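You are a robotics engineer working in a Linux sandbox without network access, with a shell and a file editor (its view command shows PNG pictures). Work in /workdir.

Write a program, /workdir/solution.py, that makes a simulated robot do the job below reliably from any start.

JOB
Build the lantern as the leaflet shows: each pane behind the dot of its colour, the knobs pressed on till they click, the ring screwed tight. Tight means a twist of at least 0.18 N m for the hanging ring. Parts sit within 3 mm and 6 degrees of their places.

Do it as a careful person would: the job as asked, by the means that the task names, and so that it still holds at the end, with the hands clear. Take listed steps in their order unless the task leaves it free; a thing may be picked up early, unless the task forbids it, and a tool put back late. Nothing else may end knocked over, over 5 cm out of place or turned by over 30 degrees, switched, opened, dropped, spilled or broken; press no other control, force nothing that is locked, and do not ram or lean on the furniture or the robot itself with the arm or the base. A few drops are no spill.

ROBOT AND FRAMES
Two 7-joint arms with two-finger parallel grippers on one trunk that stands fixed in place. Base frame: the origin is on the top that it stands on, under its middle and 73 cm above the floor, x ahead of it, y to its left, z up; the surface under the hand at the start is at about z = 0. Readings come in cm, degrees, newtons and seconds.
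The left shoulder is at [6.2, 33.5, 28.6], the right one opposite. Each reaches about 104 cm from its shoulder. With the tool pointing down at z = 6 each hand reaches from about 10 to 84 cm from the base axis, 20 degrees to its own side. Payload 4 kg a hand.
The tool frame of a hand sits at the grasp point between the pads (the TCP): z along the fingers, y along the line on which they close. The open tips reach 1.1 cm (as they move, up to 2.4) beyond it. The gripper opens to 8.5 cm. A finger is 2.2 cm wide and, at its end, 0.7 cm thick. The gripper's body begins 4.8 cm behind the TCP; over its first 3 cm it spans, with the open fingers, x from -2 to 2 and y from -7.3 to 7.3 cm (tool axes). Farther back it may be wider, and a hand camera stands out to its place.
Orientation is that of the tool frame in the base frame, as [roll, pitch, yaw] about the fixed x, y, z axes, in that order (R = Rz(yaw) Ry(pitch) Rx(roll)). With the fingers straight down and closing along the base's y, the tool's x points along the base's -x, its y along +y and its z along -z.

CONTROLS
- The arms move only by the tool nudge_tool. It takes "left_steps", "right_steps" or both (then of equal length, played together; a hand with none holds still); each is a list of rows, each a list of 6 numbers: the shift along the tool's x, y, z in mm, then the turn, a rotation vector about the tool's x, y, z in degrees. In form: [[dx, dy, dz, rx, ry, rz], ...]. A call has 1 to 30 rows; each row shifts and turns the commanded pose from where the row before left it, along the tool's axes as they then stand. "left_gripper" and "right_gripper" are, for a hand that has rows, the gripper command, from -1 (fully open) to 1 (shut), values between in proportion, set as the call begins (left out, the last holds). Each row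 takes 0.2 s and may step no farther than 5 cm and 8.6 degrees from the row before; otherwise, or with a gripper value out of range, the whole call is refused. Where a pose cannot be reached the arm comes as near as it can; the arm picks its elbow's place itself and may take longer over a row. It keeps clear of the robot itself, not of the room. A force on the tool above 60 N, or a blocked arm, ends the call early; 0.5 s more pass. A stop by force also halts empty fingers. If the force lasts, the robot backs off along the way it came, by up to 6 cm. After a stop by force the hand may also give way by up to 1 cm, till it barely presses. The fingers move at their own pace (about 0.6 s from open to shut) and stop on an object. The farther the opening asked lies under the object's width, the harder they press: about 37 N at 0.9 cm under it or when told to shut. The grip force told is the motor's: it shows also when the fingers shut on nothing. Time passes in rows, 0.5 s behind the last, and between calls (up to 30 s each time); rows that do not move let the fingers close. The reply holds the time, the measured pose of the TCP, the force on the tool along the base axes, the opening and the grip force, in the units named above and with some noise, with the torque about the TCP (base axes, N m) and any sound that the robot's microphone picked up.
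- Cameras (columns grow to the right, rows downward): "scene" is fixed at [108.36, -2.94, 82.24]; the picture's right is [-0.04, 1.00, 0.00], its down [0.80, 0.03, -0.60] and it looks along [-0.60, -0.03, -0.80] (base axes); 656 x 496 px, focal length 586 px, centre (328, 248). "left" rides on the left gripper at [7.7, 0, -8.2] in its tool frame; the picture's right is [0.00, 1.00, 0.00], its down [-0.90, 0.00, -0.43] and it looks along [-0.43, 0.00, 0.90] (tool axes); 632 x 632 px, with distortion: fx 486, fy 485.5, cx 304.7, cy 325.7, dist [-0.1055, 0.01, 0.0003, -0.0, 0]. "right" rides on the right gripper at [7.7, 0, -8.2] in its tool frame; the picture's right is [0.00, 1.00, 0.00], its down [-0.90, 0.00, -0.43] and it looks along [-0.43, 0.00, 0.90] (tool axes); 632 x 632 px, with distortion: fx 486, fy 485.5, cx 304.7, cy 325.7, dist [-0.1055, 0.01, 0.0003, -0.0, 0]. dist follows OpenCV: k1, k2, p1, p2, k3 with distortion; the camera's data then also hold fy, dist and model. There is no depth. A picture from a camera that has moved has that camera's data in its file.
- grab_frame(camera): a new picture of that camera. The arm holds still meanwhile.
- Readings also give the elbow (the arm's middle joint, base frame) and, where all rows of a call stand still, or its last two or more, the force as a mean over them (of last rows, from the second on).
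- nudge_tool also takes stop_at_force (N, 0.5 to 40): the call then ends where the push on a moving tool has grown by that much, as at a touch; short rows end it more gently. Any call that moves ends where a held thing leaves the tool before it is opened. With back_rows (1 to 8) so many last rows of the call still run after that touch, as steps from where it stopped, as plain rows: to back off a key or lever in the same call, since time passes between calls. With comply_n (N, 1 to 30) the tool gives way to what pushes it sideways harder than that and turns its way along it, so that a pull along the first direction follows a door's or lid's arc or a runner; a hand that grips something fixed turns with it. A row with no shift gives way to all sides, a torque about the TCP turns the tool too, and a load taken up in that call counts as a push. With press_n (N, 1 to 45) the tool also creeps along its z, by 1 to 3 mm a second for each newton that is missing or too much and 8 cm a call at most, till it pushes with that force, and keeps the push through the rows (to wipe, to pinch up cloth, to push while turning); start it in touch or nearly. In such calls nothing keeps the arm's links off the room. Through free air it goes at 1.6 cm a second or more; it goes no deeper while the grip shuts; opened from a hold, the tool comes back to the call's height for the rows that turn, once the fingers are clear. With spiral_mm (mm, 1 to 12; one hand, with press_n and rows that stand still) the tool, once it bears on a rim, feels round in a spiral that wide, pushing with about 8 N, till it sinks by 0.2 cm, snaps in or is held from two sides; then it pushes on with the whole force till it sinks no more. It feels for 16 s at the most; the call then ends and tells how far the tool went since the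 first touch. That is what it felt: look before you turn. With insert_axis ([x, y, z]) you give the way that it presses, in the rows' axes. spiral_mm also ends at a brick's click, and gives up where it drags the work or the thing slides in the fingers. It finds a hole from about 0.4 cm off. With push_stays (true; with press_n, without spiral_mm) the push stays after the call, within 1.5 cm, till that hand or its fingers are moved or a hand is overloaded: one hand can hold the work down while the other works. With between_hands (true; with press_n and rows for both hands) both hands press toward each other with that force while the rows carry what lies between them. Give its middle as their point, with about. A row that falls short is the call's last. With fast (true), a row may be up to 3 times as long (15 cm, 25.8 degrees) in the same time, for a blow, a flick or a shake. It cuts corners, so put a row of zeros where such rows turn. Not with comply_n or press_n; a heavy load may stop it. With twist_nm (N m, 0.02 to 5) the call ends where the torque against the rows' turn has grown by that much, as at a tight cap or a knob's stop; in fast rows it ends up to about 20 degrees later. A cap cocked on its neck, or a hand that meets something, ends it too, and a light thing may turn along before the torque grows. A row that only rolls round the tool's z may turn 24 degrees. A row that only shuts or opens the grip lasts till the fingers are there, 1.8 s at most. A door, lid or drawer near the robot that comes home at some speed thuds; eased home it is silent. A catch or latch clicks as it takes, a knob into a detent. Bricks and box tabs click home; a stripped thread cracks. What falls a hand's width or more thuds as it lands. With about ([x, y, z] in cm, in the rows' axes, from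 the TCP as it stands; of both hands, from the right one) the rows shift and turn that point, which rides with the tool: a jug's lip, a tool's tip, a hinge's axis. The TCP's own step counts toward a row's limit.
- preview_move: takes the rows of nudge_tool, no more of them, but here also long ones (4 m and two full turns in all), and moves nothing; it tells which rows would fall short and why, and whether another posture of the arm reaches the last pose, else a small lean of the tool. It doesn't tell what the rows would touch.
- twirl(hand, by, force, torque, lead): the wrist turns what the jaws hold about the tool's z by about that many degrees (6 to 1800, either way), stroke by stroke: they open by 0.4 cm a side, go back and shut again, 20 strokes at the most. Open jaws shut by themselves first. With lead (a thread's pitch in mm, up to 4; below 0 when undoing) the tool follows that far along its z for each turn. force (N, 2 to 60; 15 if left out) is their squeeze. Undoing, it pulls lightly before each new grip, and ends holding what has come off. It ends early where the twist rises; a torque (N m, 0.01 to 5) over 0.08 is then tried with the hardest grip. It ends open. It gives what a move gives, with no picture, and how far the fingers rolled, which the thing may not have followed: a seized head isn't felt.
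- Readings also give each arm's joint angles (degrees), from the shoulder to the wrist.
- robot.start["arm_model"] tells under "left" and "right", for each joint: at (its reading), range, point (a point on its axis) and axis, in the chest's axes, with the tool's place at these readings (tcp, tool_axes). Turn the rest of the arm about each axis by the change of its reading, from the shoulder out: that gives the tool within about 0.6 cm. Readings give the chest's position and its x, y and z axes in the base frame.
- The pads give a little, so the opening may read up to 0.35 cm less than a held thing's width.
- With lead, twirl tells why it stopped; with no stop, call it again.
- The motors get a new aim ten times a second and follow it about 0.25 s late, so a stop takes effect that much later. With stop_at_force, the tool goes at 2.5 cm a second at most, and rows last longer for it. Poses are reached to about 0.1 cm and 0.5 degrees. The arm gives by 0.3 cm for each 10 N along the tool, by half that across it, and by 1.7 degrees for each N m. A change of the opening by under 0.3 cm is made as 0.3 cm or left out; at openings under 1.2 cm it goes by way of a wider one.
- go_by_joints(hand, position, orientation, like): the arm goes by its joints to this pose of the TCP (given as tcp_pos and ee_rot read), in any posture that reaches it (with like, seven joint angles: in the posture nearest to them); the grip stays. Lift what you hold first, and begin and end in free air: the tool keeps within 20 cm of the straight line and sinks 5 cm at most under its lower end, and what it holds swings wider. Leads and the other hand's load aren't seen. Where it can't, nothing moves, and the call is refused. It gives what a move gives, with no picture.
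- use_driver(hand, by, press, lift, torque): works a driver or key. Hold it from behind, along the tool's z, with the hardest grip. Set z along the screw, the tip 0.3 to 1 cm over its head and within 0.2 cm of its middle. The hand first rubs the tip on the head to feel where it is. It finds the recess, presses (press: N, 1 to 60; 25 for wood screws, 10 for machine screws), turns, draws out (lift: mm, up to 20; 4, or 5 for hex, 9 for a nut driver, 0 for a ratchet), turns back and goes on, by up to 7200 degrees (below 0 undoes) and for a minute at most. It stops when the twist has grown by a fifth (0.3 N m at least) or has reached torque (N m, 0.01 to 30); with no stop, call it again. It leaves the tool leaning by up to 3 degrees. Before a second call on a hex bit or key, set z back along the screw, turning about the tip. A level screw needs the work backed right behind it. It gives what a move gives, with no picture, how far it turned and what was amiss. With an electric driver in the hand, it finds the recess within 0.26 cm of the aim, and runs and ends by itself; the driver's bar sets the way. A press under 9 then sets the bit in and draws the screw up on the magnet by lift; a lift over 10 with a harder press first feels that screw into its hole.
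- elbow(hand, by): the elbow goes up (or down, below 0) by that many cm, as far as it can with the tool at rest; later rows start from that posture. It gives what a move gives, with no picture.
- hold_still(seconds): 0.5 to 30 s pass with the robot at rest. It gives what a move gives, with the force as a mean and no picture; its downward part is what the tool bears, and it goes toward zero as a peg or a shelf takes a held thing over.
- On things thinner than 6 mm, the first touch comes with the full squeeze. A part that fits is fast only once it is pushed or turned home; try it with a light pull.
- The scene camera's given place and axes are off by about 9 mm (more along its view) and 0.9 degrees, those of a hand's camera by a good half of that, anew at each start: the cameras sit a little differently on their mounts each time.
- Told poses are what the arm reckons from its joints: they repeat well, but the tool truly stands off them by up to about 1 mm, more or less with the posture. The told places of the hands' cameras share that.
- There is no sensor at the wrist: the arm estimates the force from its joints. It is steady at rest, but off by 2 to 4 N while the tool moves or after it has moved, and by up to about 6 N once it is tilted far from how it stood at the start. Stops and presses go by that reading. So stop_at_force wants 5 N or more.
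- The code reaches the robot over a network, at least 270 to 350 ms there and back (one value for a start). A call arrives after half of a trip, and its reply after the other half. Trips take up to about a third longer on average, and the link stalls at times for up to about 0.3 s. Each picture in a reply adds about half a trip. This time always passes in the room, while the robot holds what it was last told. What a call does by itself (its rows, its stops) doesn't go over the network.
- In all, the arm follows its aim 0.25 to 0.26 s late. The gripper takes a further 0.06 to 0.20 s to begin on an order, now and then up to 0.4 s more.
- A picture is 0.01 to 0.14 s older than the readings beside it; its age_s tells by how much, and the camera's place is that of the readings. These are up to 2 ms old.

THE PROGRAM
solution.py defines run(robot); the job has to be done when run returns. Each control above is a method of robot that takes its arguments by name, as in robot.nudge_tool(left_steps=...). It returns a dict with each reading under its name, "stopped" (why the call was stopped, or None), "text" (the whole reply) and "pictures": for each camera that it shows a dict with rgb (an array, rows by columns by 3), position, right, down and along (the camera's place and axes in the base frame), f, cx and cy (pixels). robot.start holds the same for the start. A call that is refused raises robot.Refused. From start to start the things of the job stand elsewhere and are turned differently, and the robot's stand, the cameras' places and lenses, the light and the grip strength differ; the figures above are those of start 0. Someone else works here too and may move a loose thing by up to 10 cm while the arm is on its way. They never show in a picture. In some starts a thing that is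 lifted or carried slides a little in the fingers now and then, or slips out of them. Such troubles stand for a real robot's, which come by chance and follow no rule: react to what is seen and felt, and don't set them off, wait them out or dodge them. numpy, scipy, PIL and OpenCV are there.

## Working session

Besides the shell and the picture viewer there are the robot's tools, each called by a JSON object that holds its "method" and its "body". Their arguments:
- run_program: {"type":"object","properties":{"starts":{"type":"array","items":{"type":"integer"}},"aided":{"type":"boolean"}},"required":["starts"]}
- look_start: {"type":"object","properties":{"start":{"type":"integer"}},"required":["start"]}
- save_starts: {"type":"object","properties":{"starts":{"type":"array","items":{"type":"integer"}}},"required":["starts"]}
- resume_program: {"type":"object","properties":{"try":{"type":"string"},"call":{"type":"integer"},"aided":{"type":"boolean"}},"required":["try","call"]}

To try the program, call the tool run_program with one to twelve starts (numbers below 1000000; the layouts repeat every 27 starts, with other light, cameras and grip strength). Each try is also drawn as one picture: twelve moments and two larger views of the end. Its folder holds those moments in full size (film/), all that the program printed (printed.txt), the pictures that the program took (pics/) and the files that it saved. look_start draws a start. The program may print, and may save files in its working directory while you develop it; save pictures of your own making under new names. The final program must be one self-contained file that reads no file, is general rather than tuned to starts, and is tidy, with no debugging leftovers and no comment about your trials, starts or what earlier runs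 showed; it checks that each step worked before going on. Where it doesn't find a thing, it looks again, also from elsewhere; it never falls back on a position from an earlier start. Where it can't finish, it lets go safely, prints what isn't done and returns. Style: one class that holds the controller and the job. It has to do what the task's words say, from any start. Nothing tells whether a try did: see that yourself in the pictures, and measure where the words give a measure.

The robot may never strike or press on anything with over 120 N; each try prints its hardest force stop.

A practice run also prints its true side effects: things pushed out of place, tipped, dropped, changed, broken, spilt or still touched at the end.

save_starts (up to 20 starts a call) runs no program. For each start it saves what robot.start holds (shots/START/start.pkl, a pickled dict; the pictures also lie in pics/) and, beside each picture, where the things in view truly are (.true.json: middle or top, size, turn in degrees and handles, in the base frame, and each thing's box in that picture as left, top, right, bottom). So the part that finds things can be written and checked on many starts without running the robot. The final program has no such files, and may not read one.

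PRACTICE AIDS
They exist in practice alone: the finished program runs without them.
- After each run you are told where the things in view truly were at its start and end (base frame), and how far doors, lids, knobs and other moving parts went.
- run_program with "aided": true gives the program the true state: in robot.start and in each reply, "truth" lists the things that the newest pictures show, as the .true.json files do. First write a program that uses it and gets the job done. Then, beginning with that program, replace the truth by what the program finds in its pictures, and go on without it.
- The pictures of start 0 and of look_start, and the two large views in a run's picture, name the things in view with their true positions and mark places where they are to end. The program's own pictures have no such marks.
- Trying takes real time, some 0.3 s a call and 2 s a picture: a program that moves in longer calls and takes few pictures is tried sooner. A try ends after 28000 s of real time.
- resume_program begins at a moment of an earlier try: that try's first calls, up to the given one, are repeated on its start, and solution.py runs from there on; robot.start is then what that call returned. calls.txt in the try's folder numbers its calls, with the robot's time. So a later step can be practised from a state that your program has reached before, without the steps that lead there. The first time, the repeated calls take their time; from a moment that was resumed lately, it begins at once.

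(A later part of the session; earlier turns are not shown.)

View /workdir/tmp/s.png

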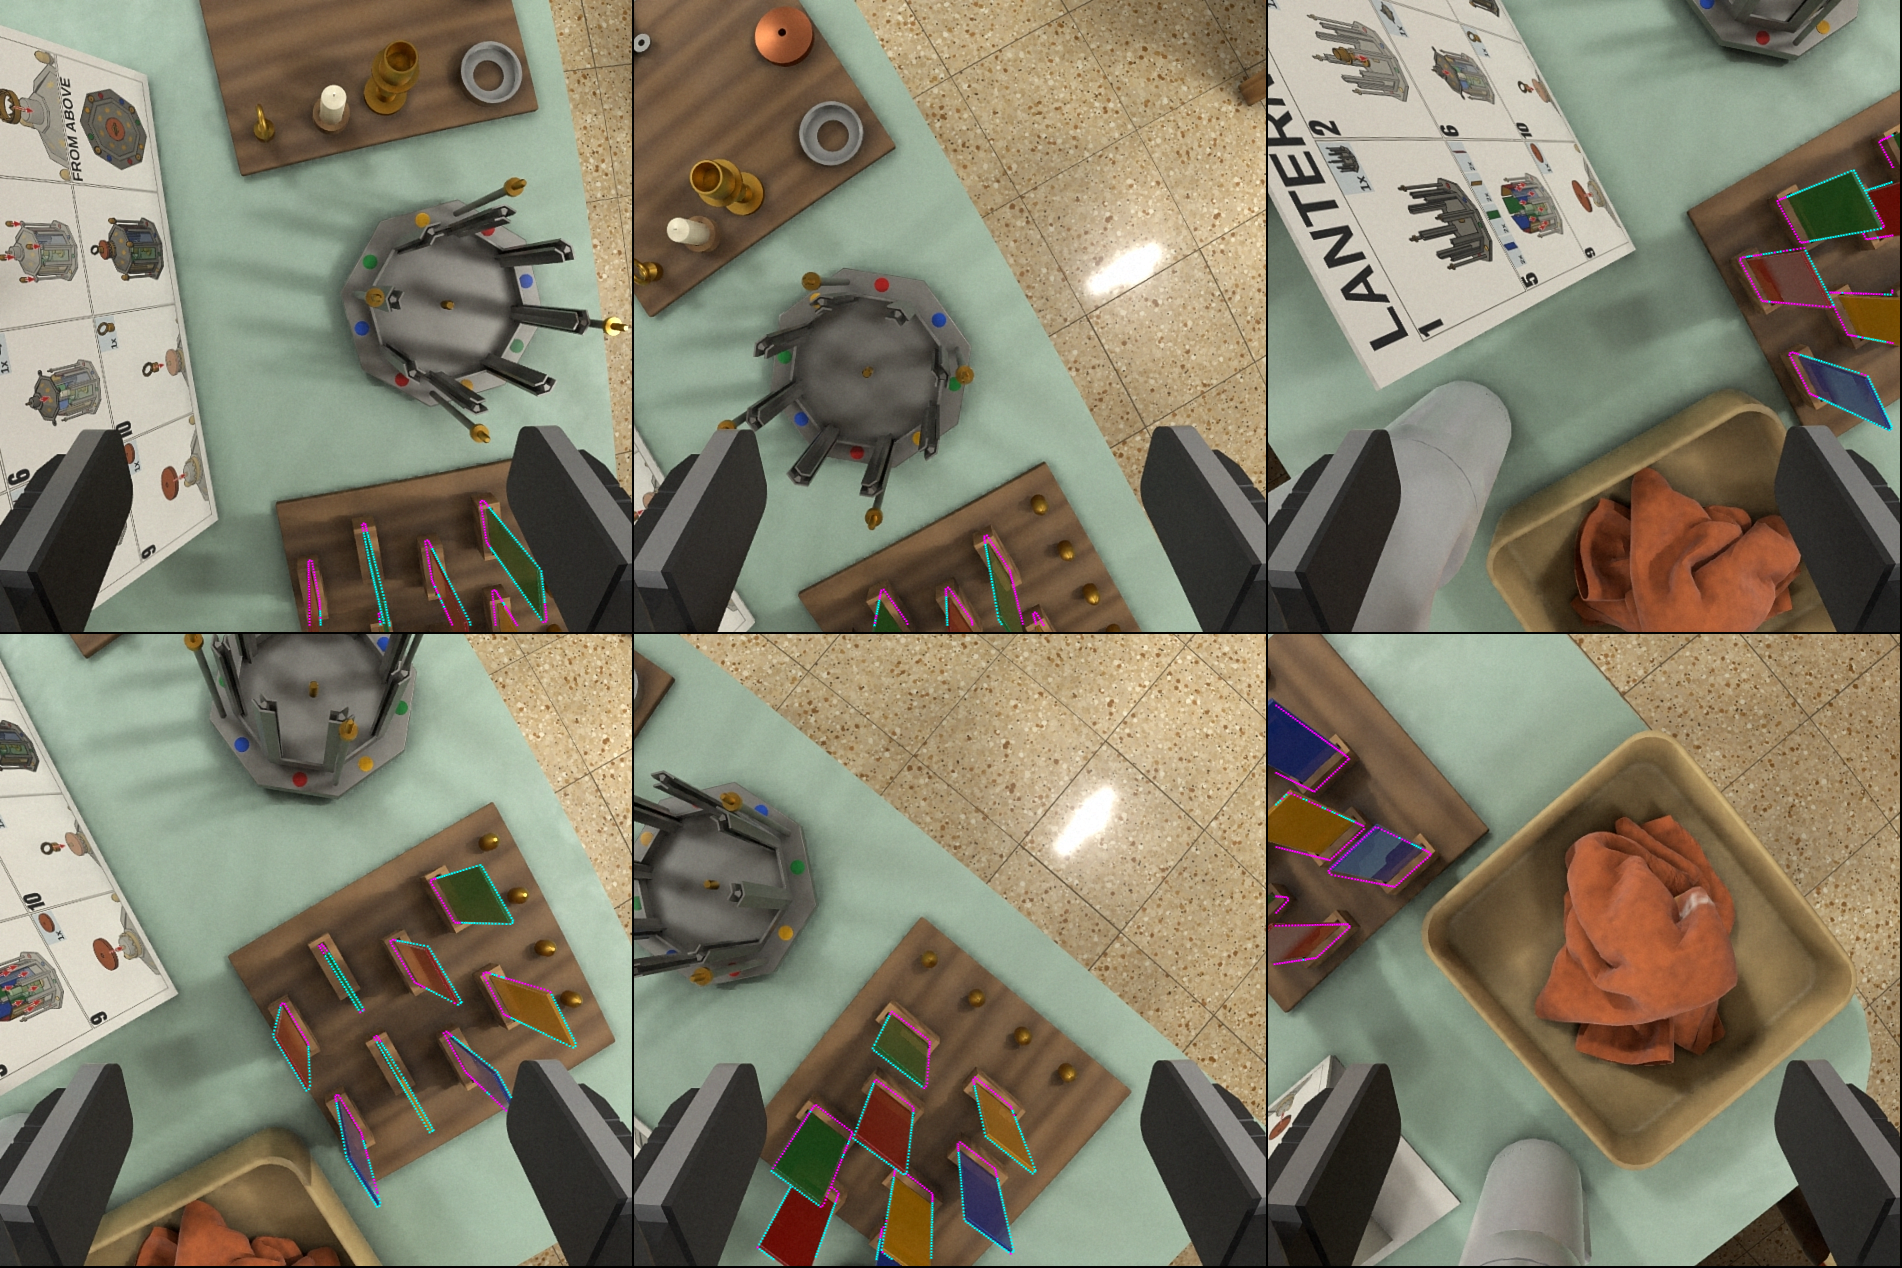

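{"method": "run_program", "body": {"starts": [0,4,7,9]}}

```text
start 0: the program ran to its end; ended at 486 s after 182 calls; force stops 0; side effects: none; picture: runs/013_start0/film.png
truly, at the start (base frame, cm): lantern frame middle [43.0, -3.7, 7.6], turned -46.0 degrees; lantern candlestick middle [37.4, 12.7, 4.6], turned -47.0 degrees; drip pan middle [40.7, 22.2, 1.4], turned 143.0 degrees; lantern candle middle [25.4, 18.0, 3.3], turned 104.0 degrees; red lantern pane middle [65.2, -19.0, 6.8], turned 135.0 degrees; yellow lantern pane middle [66.0, -28.0, 6.8], turned 135.0 degrees; green lantern pane middle [67.2, -12.7, 6.8], turned 135.0 degrees; blue lantern pane middle [72.3, -26.0, 6.8], turned 135.0 degrees; red lantern pane middle [57.0, -27.2, 6.8], turned 135.0 degrees; yellow lantern pane middle [74.2, -19.8, 6.8], turned 135.0 degrees; green lantern pane middle [59.0, -20.9, 6.8], turned 135.0 degrees; blue lantern pane middle [64.1, -34.2, 6.8], turned 135.0 degrees; lantern roof middle [14.6, 12.1, 5.0], turned 45.0 degrees; lantern crown middle [31.5, 25.5, 1.7], turned -137.0 degrees; smoke hood middle [24.5, 31.1, 1.4], turned -92.0 degrees; acorn knob middle [69.7, -6.7, 1.9], turned 135.0 degrees
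truly, at the end (base frame, cm): lantern frame middle [43.0, -3.7, 7.6], turned -46.0 degrees; lantern candlestick middle [43.0, -3.8, 5.6], turned -92.0 degrees; drip pan middle [43.1, -3.7, 7.7], turned -75.0 degrees; lantern candle middle [43.1, -3.8, 10.3], turned 13.0 degrees; red lantern pane middle [65.2, -19.0, 6.8], turned 135.0 degrees; yellow lantern pane middle [66.0, -28.0, 6.8], turned 135.0 degrees; green lantern pane middle [67.2, -12.7, 6.8], turned 135.0 degrees; blue lantern pane middle [72.3, -26.0, 6.8], turned 135.0 degrees; red lantern pane middle [45.6, -20.7, 0.6], turned 101.0 degrees; yellow lantern pane middle [74.2, -19.8, 6.8], turned 135.0 degrees; green lantern pane middle [59.0, -20.9, 6.8], turned 135.0 degrees; blue lantern pane middle [64.1, -34.2, 6.8], turned 135.0 degrees; lantern roof middle [14.6, 12.1, 5.0], turned 45.0 degrees; lantern crown middle [31.5, 25.5, 1.7], turned -137.0 degrees; smoke hood middle [24.5, 31.1, 1.4], turned -92.0 degrees; acorn knob middle [69.7, -6.7, 1.9], turned 135.0 degrees
[159] red pane: it does not sit right
[167] red pane: it cannot be grasped
[169] red pane: it cannot be grasped
[171] red pane: it cannot be grasped
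[173] red pane: it cannot be grasped
[175] red pane: it cannot be grasped
[177] red pane: it cannot be grasped
[179] red pane: it cannot be grasped
[181] Stopped: the red pane could not be fitted.
[181] Not fitted: red pane, yellow pane, green pane, blue pane, red pane, yellow pane, green pane, blue pane, roof,

start 4: the program ran to its end; ended at 656 s after 261 calls; force stops 0; side effects: none; picture: runs/013_start4/film.png
truly, at the start (base frame, cm): lantern frame middle [52.4, -10.0, 7.6], turned 28.0 degrees; lantern candlestick middle [50.5, 9.4, 4.6], turned 153.0 degrees; drip pan middle [60.1, 9.7, 1.4], turned 93.0 degrees; lantern candle middle [45.4, 8.2, 3.3], turned 93.0 degrees; red lantern pane middle [47.7, -34.5, 6.8], turned 90.0 degrees; yellow lantern pane middle [41.9, -41.5, 6.8], turned 90.0 degrees; green lantern pane middle [53.5, -31.5, 6.8], turned 90.0 degrees; blue lantern pane middle [47.7, -44.5, 6.8], turned 90.0 degrees; red lantern pane middle [36.1, -34.5, 6.8], turned 90.0 degrees; yellow lantern pane middle [53.5, -41.5, 6.8], turned 90.0 degrees; green lantern pane middle [41.9, -31.5, 6.8], turned 90.0 degrees; blue lantern pane middle [36.1, -44.5, 6.8], turned 90.0 degrees; lantern roof middle [42.7, 31.7, 4.9], turned -81.0 degrees; lantern crown middle [57.7, 39.3, 0.9], turned -15.0 degrees; smoke hood middle [60.8, 19.7, 1.4], turned 68.0 degrees; acorn knob middle [59.5, -29.0, 1.9], turned 90.0 degrees
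truly, at the end (base frame, cm): lantern frame middle [52.4, -10.0, 7.6], turned 28.0 degrees; lantern candlestick middle [52.4, -10.0, 5.6], turned 165.0 degrees; drip pan middle [52.5, -9.9, 7.7], turned -156.0 degrees; lantern candle middle [52.5, -10.0, 10.3], turned 84.0 degrees; red lantern pane middle [47.7, -34.5, 6.8], turned 90.0 degrees; yellow lantern pane middle [35.9, -19.6, 0.2], turned -118.0 degrees; green lantern pane middle [53.5, -31.5, 6.8], turned 90.0 degrees; blue lantern pane middle [47.7, -44.5, 6.8], turned 90.0 degrees; red lantern pane middle [56.4, -5.2, 7.8], turned 141.0 degrees; yellow lantern pane middle [53.5, -41.5, 6.8], turned 90.0 degrees; green lantern pane middle [57.3, -13.9, 7.8], turned -129.0 degrees; blue lantern pane middle [46.2, -10.6, 7.8], turned -84.0 degrees; lantern roof middle [42.7, 31.7, 4.9], turned -81.0 degrees; lantern crown middle [57.7, 39.3, 0.9], turned -15.0 degrees; smoke hood middle [60.8, 19.7, 1.4], turned 68.0 degrees; acorn knob middle [59.5, -29.0, 1.9], turned 90.0 degrees
[238] yellow pane: it does not sit right
[246] yellow pane: it cannot be grasped
[248] yellow pane: it cannot be grasped
[250] yellow pane: it cannot be grasped
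[252] yellow pane: it cannot be grasped
[254] yellow pane: it cannot be grasped
[256] yellow pane: it cannot be grasped
[258] yellow pane: it cannot be grasped
[260] Stopped: the yellow pane could not be fitted.
[260] Not fitted: red pane, yellow pane, yellow pane, green pane, blue pane, roof, knob, knob, knob, knob, crown, sm

start 7: the program ran to its end; ended at 840 s after 339 calls; force stops 0; side effects: none; picture: runs/013_start7/film.png
truly, at the start (base frame, cm): lantern frame middle [51.1, -0.9, 7.6], turned -35.0 degrees; lantern candlestick middle [33.0, 11.9, 4.6], turned -22.0 degrees; drip pan middle [41.5, 16.5, 1.4], turned 124.0 degrees; lantern candle middle [29.6, 7.7, 3.3], turned 124.0 degrees; red lantern pane middle [65.5, -18.4, 6.8], turned 136.0 degrees; yellow lantern pane middle [66.4, -27.4, 6.8], turned 136.0 degrees; green lantern pane middle [67.4, -12.2, 6.8], turned 136.0 degrees; blue lantern pane middle [72.6, -25.4, 6.8], turned 136.0 degrees; red lantern pane middle [57.3, -26.7, 6.8], turned 136.0 degrees; yellow lantern pane middle [74.5, -19.2, 6.8], turned 136.0 degrees; green lantern pane middle [59.3, -20.4, 6.8], turned 136.0 degrees; blue lantern pane middle [64.5, -33.7, 6.8], turned 136.0 degrees; lantern roof middle [15.1, 15.2, 5.0], turned 129.0 degrees; lantern crown middle [36.1, 21.5, 1.7], turned 41.0 degrees; smoke hood middle [23.8, 29.3, 1.4], turned 18.0 degrees; acorn knob middle [69.8, -6.1, 1.9], turned 136.0 degrees
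truly, at the end (base frame, cm): lantern frame middle [51.1, -0.9, 7.6], turned -35.0 degrees; drip pan middle [51.2, -1.0, 7.7], turned 171.0 degrees; lantern candle middle [51.2, -0.9, 10.3], turned 89.0 degrees; red lantern pane middle [57.2, -2.2, 7.8], turned 78.0 degrees; yellow lantern pane middle [45.9, -4.1, 7.8], turned -58.0 degrees; green lantern pane middle [32.7, 13.2, 1.0], turned 101.0 degrees; blue lantern pane middle [72.6, -25.4, 6.8], turned 136.0 degrees; red lantern pane middle [45.1, 0.5, 7.8], turned 77.0 degrees; yellow lantern pane middle [74.5, -19.2, 6.8], turned 136.0 degrees; green lantern pane middle [49.8, -6.9, 7.8], turned -13.0 degrees; blue lantern pane middle [47.9, 4.3, 7.8], turned -148.0 degrees; lantern roof middle [15.1, 15.2, 5.0], turned 129.0 degrees; lantern crown middle [36.1, 21.5, 1.7], turned 41.0 degrees; smoke hood middle [23.8, 29.3, 1.4], turned 18.0 degrees; acorn knob middle [69.8, -6.1, 1.9], turned 136.0 degrees; acorn knob middle [73.7, -10.0, 1.9], turned 136.0 degrees
[280] green pane: it does not sit right
[324] green pane: it cannot be grasped
[326] green pane: it cannot be grasped
[328] green pane: it cannot be grasped
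[330] green pane: it cannot be grasped
[332] green pane: it cannot be grasped
[334] green pane: it cannot be grasped
[336] green pane: it cannot be grasped
[338] Stopped: the green pane could not be fitted.
[338] Not fitted: blue pane, yellow pane, green pane, roof, knob, knob, knob, knob, crown, smoke hood, ring.

start 9: the program ran to its end; ended at 923 s after 370 calls; force stops 0; side effects: none; picture: runs/013_start9/film.png
truly, at the start (base frame, cm): lantern frame middle [44.5, -2.4, 7.6], turned -32.0 degrees; lantern candlestick middle [36.9, 13.4, 4.6], turned 13.0 degrees; drip pan middle [39.6, 20.9, 1.4], turned 135.0 degrees; lantern candle middle [31.5, 21.1, 3.3], turned -13.0 degrees; red lantern pane middle [65.2, -19.0, 6.8], turned 135.0 degrees; yellow lantern pane middle [66.0, -28.0, 6.8], turned 135.0 degrees; green lantern pane middle [67.2, -12.7, 6.8], turned 135.0 degrees; blue lantern pane middle [72.3, -26.0, 6.8], turned 135.0 degrees; red lantern pane middle [57.0, -27.2, 6.8], turned 135.0 degrees; yellow lantern pane middle [74.2, -19.8, 6.8], turned 135.0 degrees; green lantern pane middle [59.0, -20.9, 6.8], turned 135.0 degrees; blue lantern pane middle [64.1, -34.2, 6.8], turned 135.0 degrees; lantern roof middle [13.8, 14.1, 5.0], turned -133.0 degrees; lantern crown middle [21.9, 26.6, 1.7], turned 109.0 degrees; smoke hood middle [29.1, 34.6, 1.4], turned -26.0 degrees; acorn knob middle [69.7, -6.7, 1.9], turned 135.0 degrees
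truly, at the end (base frame, cm): lantern frame middle [44.5, -2.4, 7.6], turned -32.0 degrees; red lantern pane middle [38.3, -1.4, 7.8], turned -100.0 degrees; yellow lantern pane middle [49.5, 1.2, 7.8], turned 125.0 degrees; green lantern pane middle [43.4, -8.5, 7.8], turned 170.0 degrees; blue lantern pane middle [48.0, -7.4, 7.8], turned 36.0 degrees; red lantern pane middle [50.5, -3.5, 7.8], turned -100.0 degrees; yellow lantern pane middle [39.4, -5.9, 7.8], turned 125.0 degrees; lantern roof middle [44.5, -2.4, 18.1], turned 148.0 degrees; lantern crown middle [21.9, 26.6, 1.7], turned 108.0 degrees; smoke hood middle [29.1, 34.7, 1.4], turned -26.0 degrees; acorn knob middle [69.7, -6.7, 1.9], turned 135.0 degrees; acorn knob middle [73.5, -10.6, 1.9], turned 135.0 degrees; acorn knob middle [77.4, -14.5, 1.9], turned 135.0 degrees; acorn knob middle [83.5, -18.0, 1.5], turned -170.0 degrees; hanging ring middle [25.3, 5.8, 3.0], turned 135.0 degrees; orange t-shirt middle [58.8, -55.5, 3.7], its own corners (two of the hem, then the upper outer ends) [[63.5, -50.6, 0.8], [59.8, -54.8, 0.8], [49.7, -51.1, 0.7], [68.1, -57.0, 0.7]], the middle of its top edge [50.7, -62.0, 0.8], 21% lying open
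[353] knob: it cannot be grasped
[355] knob: it cannot be grasped
[357] knob: it cannot be grasped
[359] knob: it cannot be grasped
[361] knob: it cannot be grasped
[363] knob: it cannot be grasped
[365] knob: it cannot be grasped
[367] knob: it cannot be grasped
[369] Stopped: the knob could not be fitted.
[369] Not fitted: knob, knob, knob, knob, crown, smoke hood, ring.
```

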